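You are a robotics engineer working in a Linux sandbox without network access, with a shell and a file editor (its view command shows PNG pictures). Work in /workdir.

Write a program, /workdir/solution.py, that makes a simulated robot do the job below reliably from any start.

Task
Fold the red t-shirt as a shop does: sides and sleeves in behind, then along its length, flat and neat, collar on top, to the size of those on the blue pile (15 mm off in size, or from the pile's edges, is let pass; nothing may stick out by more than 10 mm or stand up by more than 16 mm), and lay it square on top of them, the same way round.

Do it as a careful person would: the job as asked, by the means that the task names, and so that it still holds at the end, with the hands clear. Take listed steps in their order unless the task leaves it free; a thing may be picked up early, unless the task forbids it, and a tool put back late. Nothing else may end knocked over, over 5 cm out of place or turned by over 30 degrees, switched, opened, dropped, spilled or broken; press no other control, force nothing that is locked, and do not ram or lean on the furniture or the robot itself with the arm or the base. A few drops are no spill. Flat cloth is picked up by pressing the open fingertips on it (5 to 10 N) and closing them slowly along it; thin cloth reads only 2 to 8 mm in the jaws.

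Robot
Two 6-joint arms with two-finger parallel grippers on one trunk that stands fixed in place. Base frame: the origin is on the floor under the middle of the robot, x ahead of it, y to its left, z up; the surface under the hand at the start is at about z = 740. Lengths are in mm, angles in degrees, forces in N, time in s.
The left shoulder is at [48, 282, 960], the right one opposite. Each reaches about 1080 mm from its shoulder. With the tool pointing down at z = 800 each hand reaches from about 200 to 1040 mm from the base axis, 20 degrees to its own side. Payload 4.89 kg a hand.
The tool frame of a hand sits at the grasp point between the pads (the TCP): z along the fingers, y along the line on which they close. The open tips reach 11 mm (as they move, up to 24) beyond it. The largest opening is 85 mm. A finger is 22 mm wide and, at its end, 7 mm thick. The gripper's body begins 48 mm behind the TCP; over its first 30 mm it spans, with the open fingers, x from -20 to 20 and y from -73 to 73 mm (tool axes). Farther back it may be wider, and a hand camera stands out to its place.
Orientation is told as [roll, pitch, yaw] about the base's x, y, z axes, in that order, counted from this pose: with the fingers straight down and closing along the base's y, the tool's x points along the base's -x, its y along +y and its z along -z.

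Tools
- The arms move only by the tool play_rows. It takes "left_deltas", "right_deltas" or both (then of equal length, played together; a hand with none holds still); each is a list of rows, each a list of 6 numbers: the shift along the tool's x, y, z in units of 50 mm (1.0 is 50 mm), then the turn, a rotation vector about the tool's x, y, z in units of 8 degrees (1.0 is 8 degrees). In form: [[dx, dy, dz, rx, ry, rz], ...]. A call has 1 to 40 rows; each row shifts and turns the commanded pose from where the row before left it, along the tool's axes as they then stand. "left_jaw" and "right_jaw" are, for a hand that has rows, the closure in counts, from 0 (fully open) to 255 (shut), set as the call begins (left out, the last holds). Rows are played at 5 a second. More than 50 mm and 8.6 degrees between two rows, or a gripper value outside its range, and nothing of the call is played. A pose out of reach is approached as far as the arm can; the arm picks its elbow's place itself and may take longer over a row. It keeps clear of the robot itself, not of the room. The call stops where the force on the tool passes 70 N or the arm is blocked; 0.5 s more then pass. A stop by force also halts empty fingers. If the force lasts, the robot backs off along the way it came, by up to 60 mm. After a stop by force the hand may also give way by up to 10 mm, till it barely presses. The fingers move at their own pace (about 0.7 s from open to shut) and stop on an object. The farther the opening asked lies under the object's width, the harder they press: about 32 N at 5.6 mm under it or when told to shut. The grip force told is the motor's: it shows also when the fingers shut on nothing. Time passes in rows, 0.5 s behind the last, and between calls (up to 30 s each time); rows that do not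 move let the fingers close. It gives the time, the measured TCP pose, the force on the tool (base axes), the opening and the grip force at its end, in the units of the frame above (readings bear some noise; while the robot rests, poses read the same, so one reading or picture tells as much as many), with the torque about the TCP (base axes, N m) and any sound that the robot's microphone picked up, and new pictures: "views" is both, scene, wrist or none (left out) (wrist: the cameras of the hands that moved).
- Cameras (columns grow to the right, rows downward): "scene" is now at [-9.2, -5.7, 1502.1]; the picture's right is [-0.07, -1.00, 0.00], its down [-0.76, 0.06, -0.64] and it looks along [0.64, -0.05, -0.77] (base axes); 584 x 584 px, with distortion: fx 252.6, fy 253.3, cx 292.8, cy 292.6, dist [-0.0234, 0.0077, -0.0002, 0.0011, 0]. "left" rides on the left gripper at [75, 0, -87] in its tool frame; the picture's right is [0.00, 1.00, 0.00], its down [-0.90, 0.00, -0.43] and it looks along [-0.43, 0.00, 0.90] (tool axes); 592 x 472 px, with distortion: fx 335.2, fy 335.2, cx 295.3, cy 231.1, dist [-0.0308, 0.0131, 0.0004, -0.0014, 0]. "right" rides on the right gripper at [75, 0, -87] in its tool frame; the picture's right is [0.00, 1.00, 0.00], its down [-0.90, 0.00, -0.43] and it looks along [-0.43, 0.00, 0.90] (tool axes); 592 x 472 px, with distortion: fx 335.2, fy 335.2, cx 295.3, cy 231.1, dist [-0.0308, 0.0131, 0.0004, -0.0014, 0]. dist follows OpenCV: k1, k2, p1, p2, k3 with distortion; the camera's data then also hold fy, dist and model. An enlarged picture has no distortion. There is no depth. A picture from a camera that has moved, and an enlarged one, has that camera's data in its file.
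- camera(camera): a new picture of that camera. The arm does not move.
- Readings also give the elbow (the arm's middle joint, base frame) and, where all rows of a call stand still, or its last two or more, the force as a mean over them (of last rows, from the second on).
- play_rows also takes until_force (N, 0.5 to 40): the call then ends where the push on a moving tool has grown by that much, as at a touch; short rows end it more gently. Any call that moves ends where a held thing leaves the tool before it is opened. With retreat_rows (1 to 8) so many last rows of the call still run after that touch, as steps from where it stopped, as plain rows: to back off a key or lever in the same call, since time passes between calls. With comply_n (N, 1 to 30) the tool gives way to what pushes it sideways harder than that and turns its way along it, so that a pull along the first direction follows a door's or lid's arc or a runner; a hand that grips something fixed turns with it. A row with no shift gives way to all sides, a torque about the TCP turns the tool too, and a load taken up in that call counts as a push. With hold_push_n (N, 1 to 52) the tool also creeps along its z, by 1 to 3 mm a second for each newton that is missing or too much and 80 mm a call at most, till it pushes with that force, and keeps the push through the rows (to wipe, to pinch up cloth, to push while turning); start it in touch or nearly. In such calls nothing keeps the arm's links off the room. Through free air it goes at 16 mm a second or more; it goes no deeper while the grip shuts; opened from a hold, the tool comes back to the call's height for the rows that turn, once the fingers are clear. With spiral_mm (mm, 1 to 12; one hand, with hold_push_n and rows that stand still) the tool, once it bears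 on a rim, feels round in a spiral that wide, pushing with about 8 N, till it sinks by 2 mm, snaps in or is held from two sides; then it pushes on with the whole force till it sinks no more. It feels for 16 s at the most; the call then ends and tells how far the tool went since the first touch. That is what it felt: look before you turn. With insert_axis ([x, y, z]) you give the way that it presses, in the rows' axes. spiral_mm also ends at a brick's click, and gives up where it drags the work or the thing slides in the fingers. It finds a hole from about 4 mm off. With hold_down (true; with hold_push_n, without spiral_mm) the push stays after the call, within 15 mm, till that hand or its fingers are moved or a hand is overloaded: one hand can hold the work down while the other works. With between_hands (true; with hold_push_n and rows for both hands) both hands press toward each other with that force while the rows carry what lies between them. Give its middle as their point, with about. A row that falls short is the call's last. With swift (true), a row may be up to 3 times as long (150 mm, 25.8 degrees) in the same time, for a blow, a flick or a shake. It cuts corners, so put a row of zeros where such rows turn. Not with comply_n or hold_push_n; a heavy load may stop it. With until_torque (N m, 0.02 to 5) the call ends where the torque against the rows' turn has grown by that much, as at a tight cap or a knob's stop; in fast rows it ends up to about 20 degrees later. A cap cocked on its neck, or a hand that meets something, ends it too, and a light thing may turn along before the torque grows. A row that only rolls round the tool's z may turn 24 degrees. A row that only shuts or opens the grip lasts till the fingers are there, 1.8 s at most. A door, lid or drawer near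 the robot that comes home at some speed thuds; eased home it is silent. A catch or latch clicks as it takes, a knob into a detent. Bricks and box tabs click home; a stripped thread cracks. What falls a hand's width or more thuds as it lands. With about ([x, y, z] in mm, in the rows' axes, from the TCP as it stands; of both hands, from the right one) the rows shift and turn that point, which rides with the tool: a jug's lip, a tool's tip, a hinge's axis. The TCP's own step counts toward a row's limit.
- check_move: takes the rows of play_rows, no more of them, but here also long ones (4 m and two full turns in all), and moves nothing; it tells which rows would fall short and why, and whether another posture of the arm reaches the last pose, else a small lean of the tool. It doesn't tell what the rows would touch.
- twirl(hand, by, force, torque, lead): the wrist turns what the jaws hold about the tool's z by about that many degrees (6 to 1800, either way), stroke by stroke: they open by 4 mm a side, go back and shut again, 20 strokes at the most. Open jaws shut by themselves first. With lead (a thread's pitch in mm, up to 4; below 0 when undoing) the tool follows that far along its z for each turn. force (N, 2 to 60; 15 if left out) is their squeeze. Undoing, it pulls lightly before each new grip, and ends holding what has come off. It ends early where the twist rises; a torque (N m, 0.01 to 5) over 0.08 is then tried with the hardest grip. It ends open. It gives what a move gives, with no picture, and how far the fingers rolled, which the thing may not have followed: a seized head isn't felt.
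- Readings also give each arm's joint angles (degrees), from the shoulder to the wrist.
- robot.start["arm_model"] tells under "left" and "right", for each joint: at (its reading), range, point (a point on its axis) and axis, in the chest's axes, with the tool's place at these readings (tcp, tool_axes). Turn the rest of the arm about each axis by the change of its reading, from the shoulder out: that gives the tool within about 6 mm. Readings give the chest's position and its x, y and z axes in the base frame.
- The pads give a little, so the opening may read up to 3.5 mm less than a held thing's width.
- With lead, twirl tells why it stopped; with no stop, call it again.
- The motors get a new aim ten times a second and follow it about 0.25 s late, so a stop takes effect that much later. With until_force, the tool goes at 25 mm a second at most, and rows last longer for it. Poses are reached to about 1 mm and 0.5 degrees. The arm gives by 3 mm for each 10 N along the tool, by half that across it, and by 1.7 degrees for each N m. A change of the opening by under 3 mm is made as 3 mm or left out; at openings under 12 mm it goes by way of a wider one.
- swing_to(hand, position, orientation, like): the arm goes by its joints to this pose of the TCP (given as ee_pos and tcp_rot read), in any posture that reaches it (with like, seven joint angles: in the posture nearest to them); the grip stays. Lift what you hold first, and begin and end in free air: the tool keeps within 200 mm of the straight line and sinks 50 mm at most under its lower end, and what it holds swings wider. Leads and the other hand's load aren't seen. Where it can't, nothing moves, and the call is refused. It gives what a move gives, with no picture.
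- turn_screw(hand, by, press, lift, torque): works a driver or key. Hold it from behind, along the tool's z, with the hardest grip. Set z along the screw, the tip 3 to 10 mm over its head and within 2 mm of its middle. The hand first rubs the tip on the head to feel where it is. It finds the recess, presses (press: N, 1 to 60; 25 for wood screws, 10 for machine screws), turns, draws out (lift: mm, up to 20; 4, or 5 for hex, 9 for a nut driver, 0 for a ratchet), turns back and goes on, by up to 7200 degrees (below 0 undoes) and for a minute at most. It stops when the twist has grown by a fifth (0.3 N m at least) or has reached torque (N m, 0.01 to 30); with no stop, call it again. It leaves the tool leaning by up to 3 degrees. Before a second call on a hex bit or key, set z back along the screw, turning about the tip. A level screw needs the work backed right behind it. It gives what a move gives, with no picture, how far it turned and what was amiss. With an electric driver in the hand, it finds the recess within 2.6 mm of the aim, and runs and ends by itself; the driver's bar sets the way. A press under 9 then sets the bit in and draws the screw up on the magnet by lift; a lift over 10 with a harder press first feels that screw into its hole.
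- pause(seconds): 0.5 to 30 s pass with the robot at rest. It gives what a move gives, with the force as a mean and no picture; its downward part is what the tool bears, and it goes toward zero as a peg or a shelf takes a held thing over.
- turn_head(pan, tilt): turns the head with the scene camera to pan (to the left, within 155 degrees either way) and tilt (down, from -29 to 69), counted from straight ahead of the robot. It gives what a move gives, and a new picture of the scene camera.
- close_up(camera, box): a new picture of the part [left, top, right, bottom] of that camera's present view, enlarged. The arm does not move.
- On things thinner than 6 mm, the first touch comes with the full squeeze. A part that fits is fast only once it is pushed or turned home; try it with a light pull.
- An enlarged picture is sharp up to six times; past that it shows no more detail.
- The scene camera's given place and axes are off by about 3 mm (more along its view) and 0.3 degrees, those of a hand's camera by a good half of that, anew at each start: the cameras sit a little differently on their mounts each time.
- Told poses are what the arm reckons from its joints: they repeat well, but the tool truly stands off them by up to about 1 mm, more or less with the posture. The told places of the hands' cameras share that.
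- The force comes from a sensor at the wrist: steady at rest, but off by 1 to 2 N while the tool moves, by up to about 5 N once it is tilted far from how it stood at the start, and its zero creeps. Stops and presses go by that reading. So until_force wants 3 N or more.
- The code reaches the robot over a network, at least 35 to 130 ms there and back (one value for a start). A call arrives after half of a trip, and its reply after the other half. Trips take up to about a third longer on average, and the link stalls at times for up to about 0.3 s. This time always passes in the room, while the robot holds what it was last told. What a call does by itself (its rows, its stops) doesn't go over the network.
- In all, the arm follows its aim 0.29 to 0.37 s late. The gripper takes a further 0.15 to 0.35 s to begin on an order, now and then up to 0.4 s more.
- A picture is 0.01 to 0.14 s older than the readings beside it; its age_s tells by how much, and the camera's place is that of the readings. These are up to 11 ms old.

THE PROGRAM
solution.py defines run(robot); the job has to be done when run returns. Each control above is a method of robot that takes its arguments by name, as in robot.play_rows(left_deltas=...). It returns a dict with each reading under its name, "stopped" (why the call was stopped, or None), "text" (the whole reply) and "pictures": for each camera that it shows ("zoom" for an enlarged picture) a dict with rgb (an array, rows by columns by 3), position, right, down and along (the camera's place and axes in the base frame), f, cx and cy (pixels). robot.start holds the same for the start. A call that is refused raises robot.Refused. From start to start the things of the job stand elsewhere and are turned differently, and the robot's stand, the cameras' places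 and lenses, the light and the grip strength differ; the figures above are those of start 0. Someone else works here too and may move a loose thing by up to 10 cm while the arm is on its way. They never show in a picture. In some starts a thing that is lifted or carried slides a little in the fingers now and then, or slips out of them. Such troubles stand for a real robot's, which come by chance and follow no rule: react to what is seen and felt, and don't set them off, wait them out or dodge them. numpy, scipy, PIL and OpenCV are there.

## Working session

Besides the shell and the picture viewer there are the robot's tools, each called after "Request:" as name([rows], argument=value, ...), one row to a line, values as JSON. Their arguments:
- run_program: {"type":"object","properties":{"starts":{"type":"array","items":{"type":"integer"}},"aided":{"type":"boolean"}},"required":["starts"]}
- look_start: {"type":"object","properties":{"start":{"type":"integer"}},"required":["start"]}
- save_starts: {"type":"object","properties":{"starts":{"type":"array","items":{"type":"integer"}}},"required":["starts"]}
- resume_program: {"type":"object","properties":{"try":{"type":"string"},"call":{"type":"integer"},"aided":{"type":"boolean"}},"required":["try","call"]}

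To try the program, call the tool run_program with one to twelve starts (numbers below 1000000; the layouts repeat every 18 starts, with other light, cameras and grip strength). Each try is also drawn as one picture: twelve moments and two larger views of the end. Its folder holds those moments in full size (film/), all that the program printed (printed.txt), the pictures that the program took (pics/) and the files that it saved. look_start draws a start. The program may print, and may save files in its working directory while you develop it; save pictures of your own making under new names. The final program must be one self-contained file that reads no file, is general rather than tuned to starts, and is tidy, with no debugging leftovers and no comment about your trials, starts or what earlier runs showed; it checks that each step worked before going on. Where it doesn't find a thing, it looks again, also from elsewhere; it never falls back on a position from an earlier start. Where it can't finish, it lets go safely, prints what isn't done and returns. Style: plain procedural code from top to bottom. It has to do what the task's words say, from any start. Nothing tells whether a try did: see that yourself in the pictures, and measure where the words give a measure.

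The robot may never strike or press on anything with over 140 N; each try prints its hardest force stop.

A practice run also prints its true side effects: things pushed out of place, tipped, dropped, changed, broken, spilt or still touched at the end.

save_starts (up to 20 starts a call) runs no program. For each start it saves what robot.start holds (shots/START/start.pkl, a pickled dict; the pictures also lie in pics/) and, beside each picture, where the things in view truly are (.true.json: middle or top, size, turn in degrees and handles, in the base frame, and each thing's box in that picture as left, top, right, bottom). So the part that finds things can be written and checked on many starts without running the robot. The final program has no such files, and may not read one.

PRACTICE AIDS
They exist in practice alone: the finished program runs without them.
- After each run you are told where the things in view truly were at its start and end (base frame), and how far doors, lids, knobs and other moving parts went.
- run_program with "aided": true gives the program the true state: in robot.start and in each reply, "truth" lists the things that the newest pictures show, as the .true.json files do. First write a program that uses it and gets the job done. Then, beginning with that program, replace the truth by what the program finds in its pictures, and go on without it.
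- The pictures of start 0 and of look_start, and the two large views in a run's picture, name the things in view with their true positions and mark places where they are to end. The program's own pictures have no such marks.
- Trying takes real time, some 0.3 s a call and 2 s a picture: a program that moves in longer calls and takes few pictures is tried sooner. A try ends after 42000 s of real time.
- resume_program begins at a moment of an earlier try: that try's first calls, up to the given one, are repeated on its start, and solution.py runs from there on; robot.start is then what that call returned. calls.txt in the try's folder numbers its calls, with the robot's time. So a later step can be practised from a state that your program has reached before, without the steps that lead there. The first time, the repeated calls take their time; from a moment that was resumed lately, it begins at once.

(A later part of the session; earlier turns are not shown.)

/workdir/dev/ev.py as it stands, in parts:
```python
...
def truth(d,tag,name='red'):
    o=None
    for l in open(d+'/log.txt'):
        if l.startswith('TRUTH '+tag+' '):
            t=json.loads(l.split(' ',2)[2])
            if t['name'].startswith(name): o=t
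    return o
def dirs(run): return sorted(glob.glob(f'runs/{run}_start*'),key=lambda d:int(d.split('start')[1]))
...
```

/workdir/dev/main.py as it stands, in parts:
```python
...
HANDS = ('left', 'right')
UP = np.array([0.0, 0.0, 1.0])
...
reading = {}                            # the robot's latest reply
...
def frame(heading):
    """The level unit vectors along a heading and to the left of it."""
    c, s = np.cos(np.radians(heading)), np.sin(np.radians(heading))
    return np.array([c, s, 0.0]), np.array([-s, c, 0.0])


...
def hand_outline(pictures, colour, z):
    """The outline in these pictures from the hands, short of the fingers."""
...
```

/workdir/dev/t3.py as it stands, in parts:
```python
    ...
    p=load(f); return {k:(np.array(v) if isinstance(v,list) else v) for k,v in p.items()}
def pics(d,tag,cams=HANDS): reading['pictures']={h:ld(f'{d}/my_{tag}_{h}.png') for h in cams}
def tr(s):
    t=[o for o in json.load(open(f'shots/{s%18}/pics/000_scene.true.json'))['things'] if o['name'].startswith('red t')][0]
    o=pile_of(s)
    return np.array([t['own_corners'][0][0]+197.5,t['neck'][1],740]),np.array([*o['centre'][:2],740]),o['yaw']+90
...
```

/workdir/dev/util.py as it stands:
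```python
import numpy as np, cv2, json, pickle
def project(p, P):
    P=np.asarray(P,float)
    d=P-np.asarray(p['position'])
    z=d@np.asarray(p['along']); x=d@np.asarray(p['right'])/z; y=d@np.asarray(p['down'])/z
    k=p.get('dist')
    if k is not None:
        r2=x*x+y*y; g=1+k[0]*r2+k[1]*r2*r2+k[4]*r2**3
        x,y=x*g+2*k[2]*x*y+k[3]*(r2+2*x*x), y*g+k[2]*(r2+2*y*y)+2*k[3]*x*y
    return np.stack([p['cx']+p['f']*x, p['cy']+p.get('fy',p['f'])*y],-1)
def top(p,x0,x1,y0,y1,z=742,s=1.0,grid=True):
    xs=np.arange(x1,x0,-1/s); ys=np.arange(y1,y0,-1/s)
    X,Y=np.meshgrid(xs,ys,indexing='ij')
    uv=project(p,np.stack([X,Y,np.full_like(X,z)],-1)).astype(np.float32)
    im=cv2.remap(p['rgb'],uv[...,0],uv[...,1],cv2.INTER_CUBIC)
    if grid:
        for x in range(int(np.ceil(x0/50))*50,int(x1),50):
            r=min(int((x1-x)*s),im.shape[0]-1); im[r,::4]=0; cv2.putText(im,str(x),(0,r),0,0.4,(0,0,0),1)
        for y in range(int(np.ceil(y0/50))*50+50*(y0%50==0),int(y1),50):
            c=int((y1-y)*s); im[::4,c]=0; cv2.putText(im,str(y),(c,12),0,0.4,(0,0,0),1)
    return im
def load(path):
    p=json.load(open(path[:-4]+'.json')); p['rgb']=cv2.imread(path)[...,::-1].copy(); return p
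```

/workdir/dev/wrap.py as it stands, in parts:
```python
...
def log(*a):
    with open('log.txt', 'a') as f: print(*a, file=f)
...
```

Request:
run_program(starts=[104,106,108,109,110,111,113,114,129,133,134,135], aided=true)

```text
start 104: the program ran to its end; ended at 88 s after 51 calls; force stops 0; side effects: none; picture: runs/014_start104/film.png
truly, at the start (base frame, mm): red t-shirt middle [665.0, 35.0, 742.0], its own corners (two of the hem, then the upper outer ends) [[460.0, 186.0, 742.0], [460.0, -116.0, 743.0], [766.0, -195.0, 743.0], [766.0, 265.0, 743.0]], the middle of its top edge [845.0, 35.0, 742.0], 100% lying open; folded blue t-shirt middle [546.0, -233.0, 770.0], turned -89.0 degrees; folded blue t-shirt middle [552.0, -226.0, 750.0], turned -92.0 degrees; pink napkin middle [567.0, 470.0, 746.0], its own corners [[453.0, 561.0, 744.0], [466.0, 317.0, 753.0], [569.0, 544.0, 745.0], [702.0, 576.0, 744.0]], 66% lying open; napkin tray middle [850.0, 480.0, 749.0], turned -90.0 degrees; pink knob middle [570.0, -435.0, 755.0], turned -90.0 degrees; yellow knob middle [632.0, -435.0, 755.0], turned -90.0 degrees; green knob middle [694.0, -435.0, 755.0], turned -90.0 degrees; blue cup lid middle [820.0, 640.0, 755.0], turned -90.0 degrees; thumb nut middle [765.0, -435.0, 749.0], turned -90.0 degrees; heart ring middle [575.0, -545.0, 758.0], turned -78.0 degrees
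truly, at the end (base frame, mm): red t-shirt middle [539.0, -234.0, 792.0], its own corners (two of the hem, then the upper outer ends) [[611.0, -211.0, 795.0], [615.0, -252.0, 789.0], [575.0, -228.0, 786.0], [589.0, -239.0, 801.0]], the middle of its top edge [643.0, -232.0, 782.0], 30% lying open; folded blue t-shirt middle [546.0, -233.0, 770.0], turned -89.0 degrees; folded blue t-shirt middle [552.0, -227.0, 750.0], turned -92.0 degrees; yellow knob middle [632.0, -435.0, 755.0], turned -90.0 degrees; pink knob middle [570.0, -435.0, 755.0], turned -90.0 degrees; green knob middle [694.0, -435.0, 755.0], turned -90.0 degrees; thumb nut middle [765.0, -435.0, 749.0], turned -90.0 degrees; heart ring middle [575.0, -545.0, 758.0], turned -78.0 degrees; thumb nut middle [827.0, -435.0, 749.0], turned -90.0 degrees; pink napkin middle [567.0, 470.0, 746.0], its own corners [[453.0, 561.0, 744.0], [466.0, 317.0, 753.0], [569.0, 544.0, 745.0], [702.0, 576.0, 744.0]], 66% lying open
Done: the shirt lies folded, 202 x 186 mm on a pile of 200 x 181 mm, its edges within 6 mm.

start 106: the program ran to its end; ended at 106 s after 53 calls; force stops 0; side effects: none; picture: runs/014_start106/film.png
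truly, at the start (base frame, mm): red t-shirt middle [615.0, -15.0, 742.0], its own corners (two of the hem, then the upper outer ends) [[410.0, 136.0, 742.0], [410.0, -165.0, 743.0], [716.0, -245.0, 743.0], [716.0, 216.0, 743.0]], the middle of its top edge [795.0, -15.0, 742.0], 100% lying open; napkin tray middle [800.0, 430.0, 749.0], turned -90.0 degrees; folded blue t-shirt middle [500.0, -292.0, 770.0], turned -93.0 degrees; folded blue t-shirt middle [506.0, -286.0, 750.0], turned -96.0 degrees; green knob middle [644.0, -485.0, 755.0], turned -90.0 degrees; pink napkin middle [517.0, 420.0, 746.0], its own corners [[403.0, 511.0, 744.0], [416.0, 268.0, 753.0], [519.0, 494.0, 745.0], [652.0, 526.0, 744.0]], 66% lying open; yellow knob middle [582.0, -485.0, 755.0], turned -90.0 degrees; thumb nut middle [715.0, -485.0, 749.0], turned -90.0 degrees; blue cup lid middle [770.0, 590.0, 755.0], turned -90.0 degrees; pink knob middle [520.0, -485.0, 755.0], turned -90.0 degrees; thumb nut middle [777.0, -485.0, 749.0], turned -90.0 degrees; heart ring middle [525.0, -595.0, 758.0], turned -78.0 degrees
truly, at the end (base frame, mm): red t-shirt middle [489.0, -294.0, 793.0], its own corners (two of the hem, then the upper outer ends) [[576.0, -262.0, 791.0], [551.0, -306.0, 796.0], [530.0, -297.0, 786.0], [535.0, -326.0, 805.0]], the middle of its top edge [593.0, -302.0, 782.0], 30% lying open; folded blue t-shirt middle [500.0, -292.0, 770.0], turned -93.0 degrees; folded blue t-shirt middle [506.0, -286.0, 750.0], turned -96.0 degrees; yellow knob middle [582.0, -485.0, 755.0], turned -90.0 degrees; pink knob middle [520.0, -485.0, 755.0], turned -90.0 degrees; green knob middle [644.0, -485.0, 755.0], turned -90.0 degrees; thumb nut middle [715.0, -485.0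, 749.0], turned -90.0 degrees; heart ring middle [525.0, -595.0, 758.0], turned -78.0 degrees; thumb nut middle [777.0, -485.0, 749.0], turned -90.0 degrees; pink napkin middle [517.0, 420.0, 746.0], its own corners [[403.0, 511.0, 744.0], [416.0, 268.0, 753.0], [519.0, 494.0, 745.0], [652.0, 526.0, 744.0]], 66% lying open; triangle ring middle [529.0, -680.0, 758.0], turned -99.0 degrees
Done: the shirt lies folded, 202 x 179 mm on a pile of 199 x 181 mm, its edges within 2 mm.

start 108: the program ran to its end; ended at 97 s after 51 calls; force stops 0; side effects: none; picture: runs/014_start108/film.png
truly, at the start (base frame, mm): red t-shirt middle [615.0, -65.0, 742.0], its own corners (two of the hem, then the upper outer ends) [[410.0, 86.0, 742.0], [410.0, -216.0, 743.0], [716.0, -295.0, 743.0], [716.0, 165.0, 743.0]], the middle of its top edge [795.0, -65.0, 742.0], 100% lying open; folded blue t-shirt middle [503.0, -330.0, 770.0], turned -92.0 degrees; green knob middle [644.0, -535.0, 755.0], turned -90.0 degrees; thumb nut middle [715.0, -535.0, 749.0], turned -90.0 degrees; yellow knob middle [582.0, -535.0, 755.0], turned -90.0 degrees; folded blue t-shirt middle [509.0, -324.0, 750.0], turned -95.0 degrees; thumb nut middle [777.0, -535.0, 749.0], turned -90.0 degrees; pink knob middle [520.0, -535.0, 755.0], turned -90.0 degrees; napkin tray middle [800.0, 380.0, 749.0], turned -90.0 degrees; pink napkin middle [517.0, 370.0, 746.0], its own corners [[403.0, 461.0, 744.0], [416.0, 217.0, 753.0], [519.0, 444.0, 745.0], [652.0, 476.0, 744.0]], 66% lying open; heart ring middle [525.0, -645.0, 758.0], turned -78.0 degrees; onigiri press base middle [650.0, -730.0, 797.0], turned -90.0 degrees; blue cup lid middle [770.0, 540.0, 755.0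], turned -90.0 degrees
truly, at the end (base frame, mm): red t-shirt middle [496.0, -341.0, 792.0], its own corners (two of the hem, then the upper outer ends) [[580.0, -306.0, 787.0], [557.0, -366.0, 786.0], [557.0, -352.0, 789.0], [543.0, -368.0, 798.0]], the middle of its top edge [599.0, -341.0, 782.0], 30% lying open; folded blue t-shirt middle [502.0, -331.0, 770.0], turned -92.0 degrees; folded blue t-shirt middle [509.0, -325.0, 750.0], turned -95.0 degrees; yellow knob middle [582.0, -535.0, 755.0], turned -90.0 degrees; pink knob middle [520.0, -535.0, 755.0], turned -90.0 degrees; green knob middle [644.0, -535.0, 755.0], turned -90.0 degrees; thumb nut middle [715.0, -535.0, 749.0], turned -90.0 degrees; heart ring middle [525.0, -645.0, 758.0], turned -78.0 degrees; thumb nut middle [777.0, -535.0, 749.0], turned -90.0 degrees; pink napkin middle [517.0, 370.0, 746.0], its own corners [[403.0, 461.0, 744.0], [416.0, 217.0, 753.0], [519.0, 444.0, 745.0], [652.0, 476.0, 744.0]], 66% lying open
Done: the shirt lies folded, 201 x 189 mm on a pile of 199 x 180 mm, its edges within 9 mm.

start 109: the program ran to its end; ended at 101 s after 54 calls; force stops 0; side effects: none; picture: runs/014_start109/film.png
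truly, at the start (base frame, mm): red t-shirt middle [715.0, 35.0, 742.0], its own corners (two of the hem, then the upper outer ends) [[510.0, 186.0, 742.0], [510.0, -116.0, 743.0], [816.0, -195.0, 743.0], [816.0, 265.0, 743.0]], the middle of its top edge [895.0, 35.0, 742.0], 100% lying open; folded blue t-shirt middle [599.0, -223.0, 770.0], turned -84.0 degrees; folded blue t-shirt middle [604.0, -216.0, 750.0], turned -87.0 degrees; pink napkin middle [617.0, 470.0, 746.0], its own corners [[503.0, 561.0, 744.0], [516.0, 317.0, 753.0], [619.0, 544.0, 745.0], [752.0, 576.0, 744.0]], 66% lying open; pink knob middle [620.0, -435.0, 755.0], turned -90.0 degrees; yellow knob middle [682.0, -435.0, 755.0], turned -90.0 degrees; green knob middle [744.0, -435.0, 755.0], turned -90.0 degrees; thumb nut middle [815.0, -435.0, 749.0], turned -90.0 degrees; napkin tray middle [900.0, 480.0, 749.0], turned -90.0 degrees; thumb nut middle [877.0, -435.0, 749.0], turned -90.0 degrees
truly, at the end (base frame, mm): red t-shirt middle [592.0, -225.0, 792.0], its own corners (two of the hem, then the upper outer ends) [[672.0, -169.0, 788.0], [668.0, -245.0, 791.0], [652.0, -234.0, 788.0], [641.0, -235.0, 795.0]], the middle of its top edge [694.0, -214.0, 782.0], 30% lying open; folded blue t-shirt middle [598.0, -223.0, 770.0], turned -84.0 degrees; folded blue t-shirt middle [603.0, -216.0, 750.0], turned -87.0 degrees; yellow knob middle [682.0, -435.0, 755.0], turned -90.0 degrees; pink knob middle [620.0, -435.0, 755.0], turned -90.0 degrees; green knob middle [744.0, -435.0, 755.0], turned -90.0 degrees; thumb nut middle [815.0, -435.0, 749.0], turned -90.0 degrees; heart ring middle [625.0, -545.0, 758.0], turned -78.0 degrees; thumb nut middle [877.0, -435.0, 749.0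], turned -90.0 degrees; pink napkin middle [617.0, 470.0, 746.0], its own corners [[503.0, 561.0, 744.0], [516.0, 317.0, 753.0], [619.0, 544.0, 745.0], [752.0, 576.0, 744.0]], 66% lying open
Done: the shirt lies folded, 204 x 190 mm on a pile of 199 x 180 mm, its edges within 8 mm.

start 110: the program ran to its end; ended at 98 s after 51 calls; force stops 0; side effects: none; picture: runs/014_start110/film.png
truly, at the start (base frame, mm): red t-shirt middle [715.0, -15.0, 742.0], its own corners (two of the hem, then the upper outer ends) [[510.0, 136.0, 742.0], [510.0, -166.0, 743.0], [816.0, -245.0, 743.0], [816.0, 215.0, 743.0]], the middle of its top edge [895.0, -15.0, 742.0], 100% lying open; folded blue t-shirt middle [588.0, -289.0, 770.0], turned -88.0 degrees; folded blue t-shirt middle [594.0, -283.0, 750.0], turned -91.0 degrees; pink napkin middle [617.0, 420.0, 746.0], its own corners [[503.0, 511.0, 744.0], [516.0, 267.0, 753.0], [619.0, 494.0, 745.0], [752.0, 526.0, 744.0]], 66% lying open; napkin tray middle [900.0, 430.0, 749.0], turned -90.0 degrees; pink knob middle [620.0, -485.0, 755.0], turned -90.0 degrees; yellow knob middle [682.0, -485.0, 755.0], turned -90.0 degrees; blue cup lid middle [870.0, 590.0, 755.0], turned -90.0 degrees; green knob middle [744.0, -485.0, 755.0], turned -90.0 degrees
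truly, at the end (base frame, mm): red t-shirt middle [581.0, -293.0, 792.0], its own corners (two of the hem, then the upper outer ends) [[659.0, -260.0, 787.0], [659.0, -298.0, 791.0], [637.0, -267.0, 795.0], [627.0, -320.0, 796.0]], the middle of its top edge [685.0, -296.0, 782.0], 30% lying open; folded blue t-shirt middle [588.0, -289.0, 770.0], turned -89.0 degrees; folded blue t-shirt middle [594.0, -283.0, 750.0], turned -91.0 degrees; yellow knob middle [682.0, -485.0, 755.0], turned -90.0 degrees; pink knob middle [620.0, -485.0, 755.0], turned -90.0 degrees; green knob middle [744.0, -485.0, 755.0], turned -90.0 degrees; thumb nut middle [815.0, -485.0, 749.0], turned -90.0 degrees; heart ring middle [625.0, -595.0, 758.0], turned -78.0 degrees; thumb nut middle [877.0, -485.0, 749.0], turned -90.0 degrees; pink napkin middle [617.0, 420.0, 746.0], its own corners [[503.0, 511.0, 744.0], [516.0, 267.0, 753.0], [619.0, 494.0, 745.0], [752.0, 526.0, 744.0]], 66% lying open
Done: the shirt lies folded, 202 x 184 mm on a pile of 199 x 180 mm, its edges within 4 mm.

start 111: the program ran to its end; ended at 101 s after 55 calls; force stops 0; side effects: none; picture: runs/014_start111/film.png
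truly, at the start (base frame, mm): red t-shirt middle [615.0, -65.0, 742.0], its own corners (two of the hem, then the upper outer ends) [[410.0, 86.0, 742.0], [410.0, -215.0, 743.0], [716.0, -295.0, 743.0], [716.0, 166.0, 743.0]], the middle of its top edge [795.0, -65.0, 742.0], 100% lying open; folded blue t-shirt middle [497.0, -349.0, 770.0], turned -86.0 degrees; folded blue t-shirt middle [503.0, -342.0, 750.0], turned -88.0 degrees; yellow knob middle [582.0, -535.0, 755.0], turned -90.0 degrees; pink knob middle [520.0, -535.0, 755.0], turned -90.0 degrees; green knob middle [644.0, -535.0, 755.0], turned -90.0 degrees; pink napkin middle [517.0, 370.0, 746.0], its own corners [[403.0, 461.0, 744.0], [416.0, 218.0, 753.0], [519.0, 444.0, 745.0], [652.0, 476.0, 744.0]], 66% lying open; napkin tray middle [800.0, 380.0, 749.0], turned -90.0 degrees; thumb nut middle [715.0, -535.0, 749.0], turned -90.0 degrees; thumb nut middle [777.0, -535.0, 749.0], turned -90.0 degrees; heart ring middle [525.0, -645.0, 758.0], turned -78.0 degrees; blue cup lid middle [770.0, 540.0, 755.0], turned -90.0 degrees
truly, at the end (base frame, mm): red t-shirt middle [489.0, -353.0, 791.0], its own corners (two of the hem, then the upper outer ends) [[562.0, -311.0, 793.0], [573.0, -362.0, 790.0], [539.0, -324.0, 791.0], [542.0, -360.0, 795.0]], the middle of its top edge [588.0, -350.0, 783.0], 31% lying open; folded blue t-shirt middle [497.0, -349.0, 770.0], turned -86.0 degrees; folded blue t-shirt middle [502.0, -342.0, 750.0], turned -88.0 degrees; yellow knob middle [582.0, -535.0, 755.0], turned -90.0 degrees; pink knob middle [520.0, -535.0, 755.0], turned -90.0 degrees; green knob middle [644.0, -535.0, 755.0], turned -90.0 degrees
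Not done: the shirt does not lie folded square on the pile, as the shirt lies 200 x 197 mm on a pile of 199 x 180 mm, with an edge 11 mm off

start 113: the program ran to its end; ended at 95 s after 51 calls; force stops 0; side effects: none; picture: runs/014_start113/film.png
truly, at the start (base frame, mm): red t-shirt middle [665.0, -15.0, 742.0], its own corners (two of the hem, then the upper outer ends) [[460.0, 136.0, 742.0], [460.0, -166.0, 743.0], [766.0, -245.0, 743.0], [766.0, 215.0, 743.0]], the middle of its top edge [845.0, -15.0, 742.0], 100% lying open; folded blue t-shirt middle [531.0, -291.0, 770.0], turned -90.0 degrees; folded blue t-shirt middle [537.0, -285.0, 750.0], turned -93.0 degrees; pink napkin middle [567.0, 420.0, 746.0], its own corners [[453.0, 511.0, 744.0], [466.0, 267.0, 753.0], [569.0, 494.0, 745.0], [702.0, 526.0, 744.0]], 66% lying open; napkin tray middle [850.0, 430.0, 749.0], turned -90.0 degrees; pink knob middle [570.0, -485.0, 755.0], turned -90.0 degrees; yellow knob middle [632.0, -485.0, 755.0], turned -90.0 degrees; green knob middle [694.0, -485.0, 755.0], turned -90.0 degrees
truly, at the end (base frame, mm): red t-shirt middle [518.0, -296.0, 792.0], its own corners (two of the hem, then the upper outer ends) [[594.0, -252.0, 790.0], [595.0, -309.0, 790.0], [571.0, -283.0, 791.0], [570.0, -292.0, 804.0]], the middle of its top edge [620.0, -293.0, 782.0], 30% lying open; folded blue t-shirt middle [530.0, -291.0, 770.0], turned -90.0 degrees; folded blue t-shirt middle [536.0, -285.0, 750.0], turned -93.0 degrees; pink knob middle [570.0, -485.0, 755.0], turned -90.0 degrees; yellow knob middle [632.0, -485.0, 755.0], turned -90.0 degrees; green knob middle [694.0, -485.0, 755.0], turned -90.0 degrees; thumb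 nut middle [765.0, -485.0, 749.0], turned -90.0 degrees; heart ring middle [575.0, -595.0, 758.0], turned -78.0 degrees; thumb nut middle [827.0, -485.0, 749.0], turned -90.0 degrees; pink napkin middle [567.0, 420.0, 746.0], its own corners [[453.0, 511.0, 744.0], [466.0, 267.0, 753.0], [569.0, 494.0, 745.0], [702.0, 526.0, 744.0]], 66% lying open
Done: the shirt lies folded, 207 x 186 mm on a pile of 199 x 179 mm, its edges within 6 mm.

start 114: the program ran to its end; ended at 107 s after 53 calls; force stops 0; side effects: none; picture: runs/014_start114/film.png
truly, at the start (base frame, mm): red t-shirt middle [665.0, -65.0, 742.0], its own corners (two of the hem, then the upper outer ends) [[460.0, 86.0, 742.0], [460.0, -216.0, 743.0], [766.0, -295.0, 743.0], [766.0, 165.0, 743.0]], the middle of its top edge [845.0, -65.0, 742.0], 100% lying open; folded blue t-shirt middle [554.0, -337.0, 770.0], turned -86.0 degrees; folded blue t-shirt middle [560.0, -331.0, 750.0], turned -88.0 degrees; pink knob middle [570.0, -535.0, 755.0], turned -90.0 degrees; yellow knob middle [632.0, -535.0, 755.0], turned -90.0 degrees; pink napkin middle [567.0, 370.0, 746.0], its own corners [[453.0, 461.0, 744.0], [466.0, 217.0, 753.0], [569.0, 444.0, 745.0], [702.0, 476.0, 744.0]], 66% lying open; green knob middle [694.0, -535.0, 755.0], turned -90.0 degrees; napkin tray middle [850.0, 380.0, 749.0], turned -90.0 degrees; thumb nut middle [765.0, -535.0, 749.0], turned -90.0 degrees; heart ring middle [575.0, -645.0, 758.0], turned -78.0 degrees; blue cup lid middle [820.0, 540.0, 755.0], turned -90.0 degrees; thumb nut middle [827.0, -535.0, 749.0], turned -90.0 degrees; triangle ring middle [579.0, -731.0, 758.0], turned -99.0 degrees; onigiri press base middle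 [700.0, -730.0, 797.0], turned -90.0 degrees
truly, at the end (base frame, mm): red t-shirt middle [546.0, -339.0, 792.0], its own corners (two of the hem, then the upper outer ends) [[626.0, -271.0, 787.0], [620.0, -365.0, 794.0], [602.0, -352.0, 789.0], [590.0, -352.0, 797.0]], the middle of its top edge [648.0, -329.0, 782.0], 30% lying open; folded blue t-shirt middle [554.0, -337.0, 770.0], turned -85.0 degrees; folded blue t-shirt middle [559.0, -331.0, 750.0], turned -88.0 degrees; yellow knob middle [632.0, -535.0, 755.0], turned -90.0 degrees; pink knob middle [570.0, -535.0, 755.0], turned -90.0 degrees; green knob middle [694.0, -535.0, 755.0], turned -90.0 degrees; thumb nut middle [765.0, -535.0, 749.0], turned -90.0 degrees; heart ring middle [575.0, -645.0, 758.0], turned -78.0 degrees; thumb nut middle [827.0, -535.0, 749.0], turned -90.0 degrees; pink napkin middle [567.0, 370.0, 746.0], its own corners [[453.0, 461.0, 744.0], [466.0, 217.0, 753.0], [569.0, 444.0, 745.0], [702.0, 476.0, 744.0]], 66% lying open
Done: the shirt lies folded, 202 x 189 mm on a pile of 198 x 179 mm, its edges within 10 mm.

start 129: the program ran to its end; ended at 96 s after 51 calls; force stops 0; side effects: none; picture: runs/014_start129/film.png
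truly, at the start (base frame, mm): red t-shirt middle [615.0, -65.0, 742.0], its own corners (two of the hem, then the upper outer ends) [[410.0, 86.0, 742.0], [410.0, -215.0, 743.0], [716.0, -295.0, 743.0], [716.0, 166.0, 743.0]], the middle of its top edge [795.0, -65.0, 742.0], 100% lying open; folded blue t-shirt middle [497.0, -349.0, 770.0], turned -86.0 degrees; folded blue t-shirt middle [503.0, -342.0, 750.0], turned -88.0 degrees; pink napkin middle [517.0, 370.0, 746.0], its own corners [[403.0, 461.0, 744.0], [416.0, 218.0, 753.0], [519.0, 444.0, 745.0], [652.0, 476.0, 744.0]], 66% lying open; green knob middle [644.0, -535.0, 755.0], turned -90.0 degrees; yellow knob middle [582.0, -535.0, 755.0], turned -90.0 degrees; thumb nut middle [715.0, -535.0, 749.0], turned -90.0 degrees; pink knob middle [520.0, -535.0, 755.0], turned -90.0 degrees; thumb nut middle [777.0, -535.0, 749.0], turned -90.0 degrees; napkin tray middle [800.0, 380.0, 749.0], turned -90.0 degrees; heart ring middle [525.0, -645.0, 758.0], turned -78.0 degrees
truly, at the end (base frame, mm): red t-shirt middle [488.0, -352.0, 792.0], its own corners (two of the hem, then the upper outer ends) [[563.0, -298.0, 794.0], [561.0, -375.0, 791.0], [547.0, -365.0, 792.0], [536.0, -359.0, 793.0]], the middle of its top edge [589.0, -343.0, 782.0], 31% lying open; folded blue t-shirt middle [497.0, -349.0, 770.0], turned -86.0 degrees; folded blue t-shirt middle [502.0, -343.0, 750.0], turned -88.0 degrees; yellow knob middle [582.0, -535.0, 755.0], turned -90.0 degrees; pink knob middle [520.0, -535.0, 755.0], turned -90.0 degrees; green knob middle [644.0, -535.0, 755.0], turned -90.0 degrees; thumb nut middle [715.0, -535.0, 749.0], turned -90.0 degrees; heart ring middle [525.0, -645.0, 758.0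], turned -78.0 degrees; thumb nut middle [777.0, -535.0, 749.0], turned -90.0 degrees; pink napkin middle [517.0, 370.0, 746.0], its own corners [[403.0, 461.0, 744.0], [416.0, 218.0, 753.0], [519.0, 444.0, 745.0], [652.0, 476.0, 744.0]], 66% lying open; triangle ring middle [529.0, -730.0, 758.0], turned -99.0 degrees
Done: the shirt lies folded, 205 x 192 mm on a pile of 199 x 179 mm, its edges within 12 mm.

start 133: the program ran to its end; ended at 103 s after 53 calls; force stops 0; side effects: none; picture: runs/014_start133/film.png
truly, at the start (base frame, mm): red t-shirt middle [715.0, 35.0, 742.0], its own corners (two of the hem, then the upper outer ends) [[510.0, 186.0, 742.0], [510.0, -116.0, 743.0], [816.0, -195.0, 743.0], [816.0, 265.0, 743.0]], the middle of its top edge [895.0, 35.0, 742.0], 100% lying open; folded blue t-shirt middle [605.0, -235.0, 770.0], turned -85.0 degrees; folded blue t-shirt middle [611.0, -229.0, 750.0], turned -88.0 degrees; pink napkin middle [617.0, 470.0, 746.0], its own corners [[503.0, 561.0, 744.0], [516.0, 317.0, 753.0], [619.0, 544.0, 745.0], [752.0, 576.0, 744.0]], 66% lying open; pink knob middle [620.0, -435.0, 755.0], turned -90.0 degrees; yellow knob middle [682.0, -435.0, 755.0], turned -90.0 degrees
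truly, at the end (base frame, mm): red t-shirt middle [598.0, -243.0, 792.0], its own corners (two of the hem, then the upper outer ends) [[679.0, -197.0, 787.0], [680.0, -256.0, 787.0], [645.0, -234.0, 788.0], [648.0, -266.0, 802.0]], the middle of its top edge [700.0, -237.0, 782.0], 29% lying open; folded blue t-shirt middle [604.0, -235.0, 770.0], turned -85.0 degrees; folded blue t-shirt middle [610.0, -229.0, 750.0], turned -88.0 degrees; yellow knob middle [682.0, -435.0, 755.0], turned -90.0 degrees; pink knob middle [620.0, -435.0, 755.0], turned -90.0 degrees; green knob middle [744.0, -435.0, 755.0], turned -90.0 degrees; thumb nut middle [815.0, -435.0, 749.0], turned -90.0 degrees; heart ring middle [625.0, -545.0, 758.0], turned -78.0 degrees; thumb nut middle [877.0, -435.0, 749.0], turned -90.0 degrees; pink napkin middle [617.0, 470.0, 746.0], its own corners [[503.0, 561.0, 744.0], [516.0, 317.0, 753.0], [619.0, 544.0, 745.0], [752.0, 576.0, 744.0]], 66% lying open
Done: the shirt lies folded, 201 x 185 mm on a pile of 200 x 180 mm, its edges within 5 mm.

start 134: the program ran to its end; ended at 90 s after 51 calls; force stops 0; side effects: none; picture: runs/014_start134/film.png
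truly, at the start (base frame, mm): red t-shirt middle [715.0, -15.0, 742.0], its own corners (two of the hem, then the upper outer ends) [[510.0, 136.0, 742.0], [510.0, -166.0, 743.0], [816.0, -245.0, 743.0], [816.0, 215.0, 743.0]], the middle of its top edge [895.0, -15.0, 742.0], 100% lying open; folded blue t-shirt middle [599.0, -283.0, 770.0], turned -86.0 degrees; folded blue t-shirt middle [604.0, -277.0, 750.0], turned -89.0 degrees; pink napkin middle [617.0, 420.0, 746.0], its own corners [[503.0, 511.0, 744.0], [516.0, 267.0, 753.0], [619.0, 494.0, 745.0], [752.0, 526.0, 744.0]], 66% lying open; pink knob middle [620.0, -485.0, 755.0], turned -90.0 degrees; yellow knob middle [682.0, -485.0, 755.0], turned -90.0 degrees; green knob middle [744.0, -485.0, 755.0], turned -90.0 degrees; napkin tray middle [900.0, 430.0, 749.0], turned -90.0 degrees; thumb nut middle [815.0, -485.0, 749.0], turned -90.0 degrees
truly, at the end (base frame, mm): red t-shirt middle [589.0, -295.0, 792.0], its own corners (two of the hem, then the upper outer ends) [[673.0, -251.0, 788.0], [659.0, -316.0, 785.0], [641.0, -306.0, 793.0], [638.0, -319.0, 804.0]], the middle of its top edge [687.0, -296.0, 782.0], 29% lying open; folded blue t-shirt middle [598.0, -283.0, 770.0], turned -86.0 degrees; folded blue t-shirt middle [604.0, -276.0, 750.0], turned -89.0 degrees; yellow knob middle [682.0, -485.0, 755.0], turned -90.0 degrees; pink knob middle [620.0, -485.0, 755.0], turned -90.0 degrees; green knob middle [744.0, -485.0, 755.0], turned -90.0 degrees; thumb nut middle [815.0, -485.0, 749.0], turned -90.0 degrees; heart ring middle [625.0, -595.0, 758.0], turned -78.0 degrees; thumb nut middle [877.0, -485.0, 749.0], turned -90.0 degrees; pink napkin middle [617.0, 420.0,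 746.0], its own corners [[503.0, 511.0, 744.0], [516.0, 267.0, 753.0], [619.0, 494.0, 745.0], [752.0, 526.0, 744.0]], 66% lying open
Done: the shirt lies folded, 197 x 181 mm on a pile of 200 x 179 mm, its edges within 7 mm.

start 135: the program ran to its end; ended at 106 s after 53 calls; force stops 0; side effects: none; picture: runs/014_start135/film.png
truly, at the start (base frame, mm): red t-shirt middle [615.0, -65.0, 742.0], its own corners (two of the hem, then the upper outer ends) [[410.0, 86.0, 742.0], [410.0, -216.0, 743.0], [716.0, -295.0, 743.0], [716.0, 165.0, 743.0]], the middle of its top edge [795.0, -65.0, 742.0], 100% lying open; folded blue t-shirt middle [498.0, -340.0, 770.0], turned -98.0 degrees; folded blue t-shirt middle [504.0, -335.0, 750.0], turned -100.0 degrees; pink napkin middle [517.0, 370.0, 746.0], its own corners [[403.0, 461.0, 744.0], [416.0, 217.0, 753.0], [519.0, 444.0, 745.0], [652.0, 476.0, 744.0]], 66% lying open; yellow knob middle [582.0, -535.0, 755.0], turned -90.0 degrees; pink knob middle [520.0, -535.0, 755.0], turned -90.0 degrees; green knob middle [644.0, -535.0, 755.0], turned -90.0 degrees; thumb nut middle [715.0, -535.0, 749.0], turned -90.0 degrees; napkin tray middle [800.0, 380.0, 749.0], turned -90.0 degrees; thumb nut middle [777.0, -535.0, 749.0], turned -90.0 degrees; heart ring middle [525.0, -645.0, 758.0], turned -78.0 degrees
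truly, at the end (base frame, mm): red t-shirt middle [489.0, -348.0, 792.0], its own corners (two of the hem, then the upper outer ends) [[569.0, -336.0, 794.0], [564.0, -378.0, 790.0], [543.0, -365.0, 793.0], [535.0, -376.0, 795.0]], the middle of its top edge [592.0, -362.0, 782.0], 29% lying open; folded blue t-shirt middle [497.0, -340.0, 770.0], turned -98.0 degrees; folded blue t-shirt middle [504.0, -335.0, 750.0], turned -100.0 degrees; pink knob middle [520.0, -535.0, 755.0], turned -90.0 degrees; yellow knob middle [582.0, -535.0, 755.0], turned -90.0 degrees; green knob middle [644.0, -535.0, 755.0], turned -90.0 degrees; thumb nut middle [715.0, -535.0, 749.0], turned -90.0 degrees; heart ring middle [525.0, -645.0, 758.0], turned -78.0 degrees; thumb nut middle [777.0, -535.0, 749.0], turned -90.0 degrees; pink napkin middle [517.0, 370.0, 746.0], its own corners [[403.0, 461.0, 744.0], [416.0, 217.0, 753.0], [519.0, 444.0, 745.0], [652.0, 476.0, 744.0]], 66% lying open; triangle ring middle [529.0, -731.0, 758.0], turned -99.0 degrees
Done: the shirt lies folded, 202 x 183 mm on a pile of 198 x 179 mm, its edges within 6 mm.
```

```bash
cd /workdir; python3 dev/prof.py 014; cat > dev/t25.py <<'E'
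from t3 import *
for d in dirs(sys.argv[1]):
    s=int(d.split('start')[1]); L=open(d+'/log.txt').read().split('\n')
    tops=[truth(d,'pat%d'%k) for k in range(5)]
    print(s,[l.split()[2] for l in L if l.startswith('variant')][0],' | '.join(l[4:] for l in L if l.startswith('OFF')).ljust(36),'tops',[t and t['top_z']-781 for t in tops],'stops',sum('stop=s' in l for l in L))
E
python3 dev/t25.py 014;  python3 dev/ev.py 014 survey4_right 797
```

```text
104 (1,'a')                    strip 174 173 175 175 177 | packet 172 174 181 183 | box  -99 105  -88  98 W187 | hem 182>171 top 21>31
106 (2,'b')                    strip 175 177 173 170 165 | packet 171 171 174 174 | box -101 103  -95  86 W181 | hem 185>176 top 21>29
108 (1,'c')                    strip 172 170 174 175 176 | packet 168 170 180 182 | box -101 102 -100  88 W188 | hem 182>183 top 21>31
109 (2,'a')                    strip 173 171 172 173 171 | packet 170 172 182 187 | box -101 102  -90  99 W189 | hem 180>189 top 21>30
110 (1,'b')                    strip 171 171 168 167 170 | packet 165 164 173 180 | box  -98 102  -89  93 W181 | hem 179>170 top 21>27
111 (2,'c')                    strip 172 172 169 168 170 | packet 165 175 187 192 | box -100 100  -97  97 W194 | hem 178>177 top 21>27
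113 (1,'a')                    strip 174 172 172 174 177 | packet 171 178 184 185 | box -111  96  -96  91 W187 | hem 181>179 top 20>29
114 (2,'b')                    strip 173 171 173 175 176 | packet 167 170 178 185 | box -102 100  -86 100 W186 | hem 180>198 top 21>30
129 (1,'c')                    strip 169 170 174 172 172 | packet 168 174 187 186 | box -105  99  -92 100 W191 | hem 180>189 top 21>29
133 (2,'a')                    strip 169 170 166 166 166 | packet 169 166 176 178 | box  -99 101  -97  86 W183 | hem 175>180 top 21>29
134 (1,'b')                    strip 168 169 171 168 164 | packet 166 168 172 175 | box -100  98  -99  81 W180 | hem 179>184 top 23>30
135 (2,'c')                    strip 172 170 168 169 170 | packet 168 168 180 179 | box -100 104  -98  87 W184 | hem 179>172 top 23>30
104 (1,'a') 6.4 -4.5 | 0.0 0.0                   tops [34.0, 32.0, 33.0, 31.0, 31.0] stops 0
106 (2,'b') 8.4 -86.8 | 0.0 0.0 | 8.1 -88.3      tops [35.0, 35.0, 33.0, 29.0, 29.0] stops 0
108 (1,'c') 6.7 4.9 | 1.7 1.5                    tops [37.0, 33.0, 32.0, 32.0, 31.0] stops 0
109 (2,'a') 0.0 0.0 | 0.0 0.0 | 0.0 0.0          tops [37.0, 32.0, 31.0, 30.0, 30.0] stops 1
110 (1,'b') 5.2 -2.0 | 4.7 -4.1                  tops [34.0, 34.0, 30.0, 27.0, 27.0] stops 0
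111 (2,'c') 7.0 -12.7 | 6.3 -11.1 | 0.0 0.0      tops [35.0, 35.0, 31.0, 27.0, 27.0] stops 0
113 (1,'a') 9.4 -3.1 | 5.6 -4.6                  tops [35.0, 32.0, 32.0, 31.0, 29.0] stops 0
114 (2,'b') 6.6 0.4 | 0.0 0.0 | 0.0 0.0          tops [34.0, 35.0, 33.0, 31.0, 30.0] stops 0
129 (1,'c') 0.0 0.0 | 0.0 0.0                    tops [34.0, 34.0, 32.0, 29.0, 29.0] stops 0
133 (2,'a') 7.3 -0.5 | 7.1 0.5 | 5.9 0.3         tops [32.0, 30.0, 30.0, 30.0, 29.0] stops 0
134 (1,'b') 9.3 4.2 | 4.3 2.7                    tops [34.0, 32.0, 32.0, 31.0, 30.0] stops 0
135 (2,'c') 7.2 -0.3 | 6.8 -0.3 | 5.4 -1.7       tops [35.0, 32.0, 33.0, 31.0, 30.0] stops 0
```

View /workdir/dev/t.png

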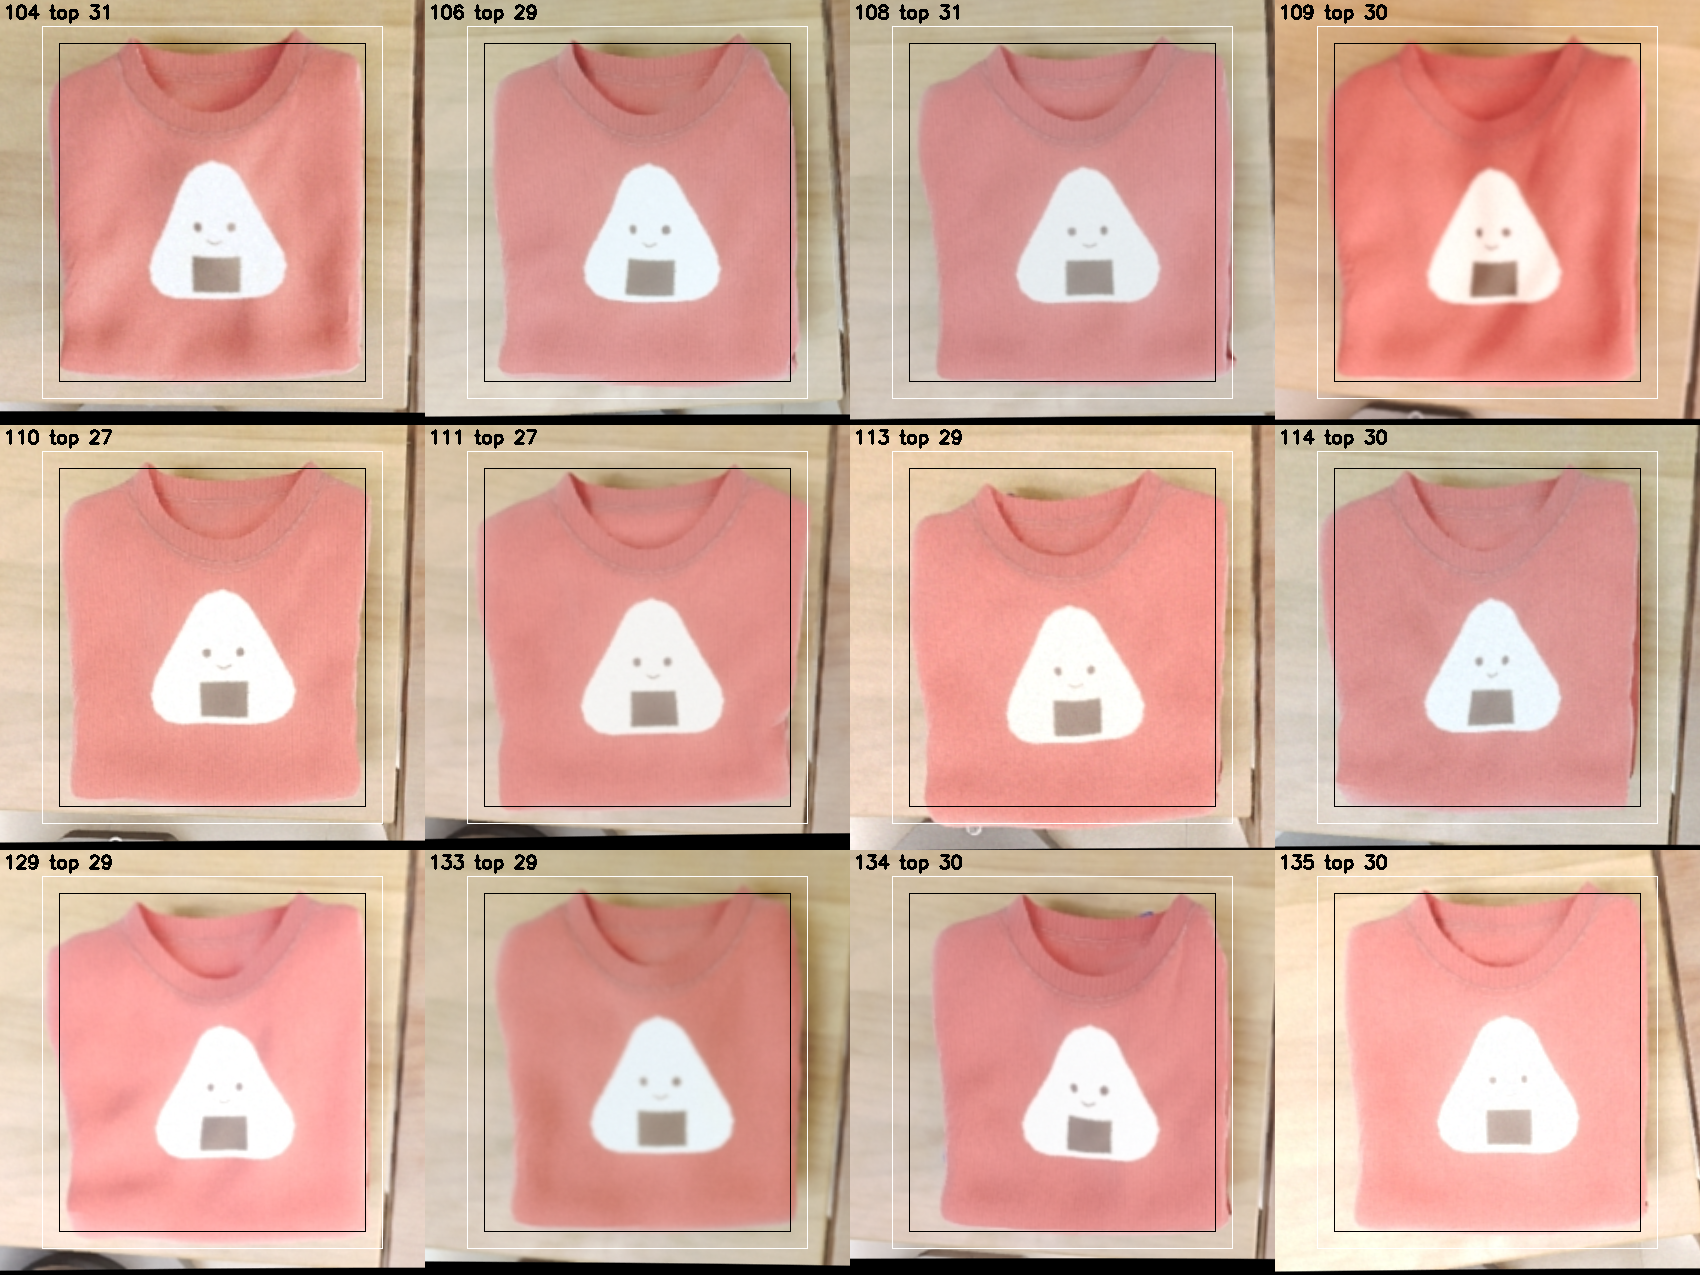

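```bash
cd /workdir; cat > dev/t26.py <<'E'
from t3 import *
ims=[]
for s in map(int,sys.argv[2:]):
    d=f'runs/{sys.argv[1]}_start{s}'; C,P,psi=tr(s); pics(d,'foldontopile1')
    for h in HANDS:
        p=reading['pictures'][h]; im=p['rgb'].copy(); pts=hand_outline([p],'red',793)
        for q in project(p,pts).astype(int): cv2.circle(im,tuple(q),1,(0,255,0),-1)
        A,B=frame(psi)
        for a in (-50,50):
            q=project(p,np.array([P+UP*53+A*a+B*b*(1 if h=='left' else -1) for b in (60,120)])).astype(int); cv2.line(im,tuple(q[0]),tuple(q[1]),(0,0,255),1)
        cv2.putText(im,f'{s} {h}',(5,460),0,.8,(255,255,0),2); ims.append(cv2.resize(im,None,fx=.7,fy=.7))
cv2.imwrite('dev/t.png',np.vstack([np.hstack(ims[i:i+4]) for i in range(0,len(ims),4)])[...,::-1])
E
python3 dev/t26.py 014 104 106 109 111 129 133
```

```text
(no output)
```

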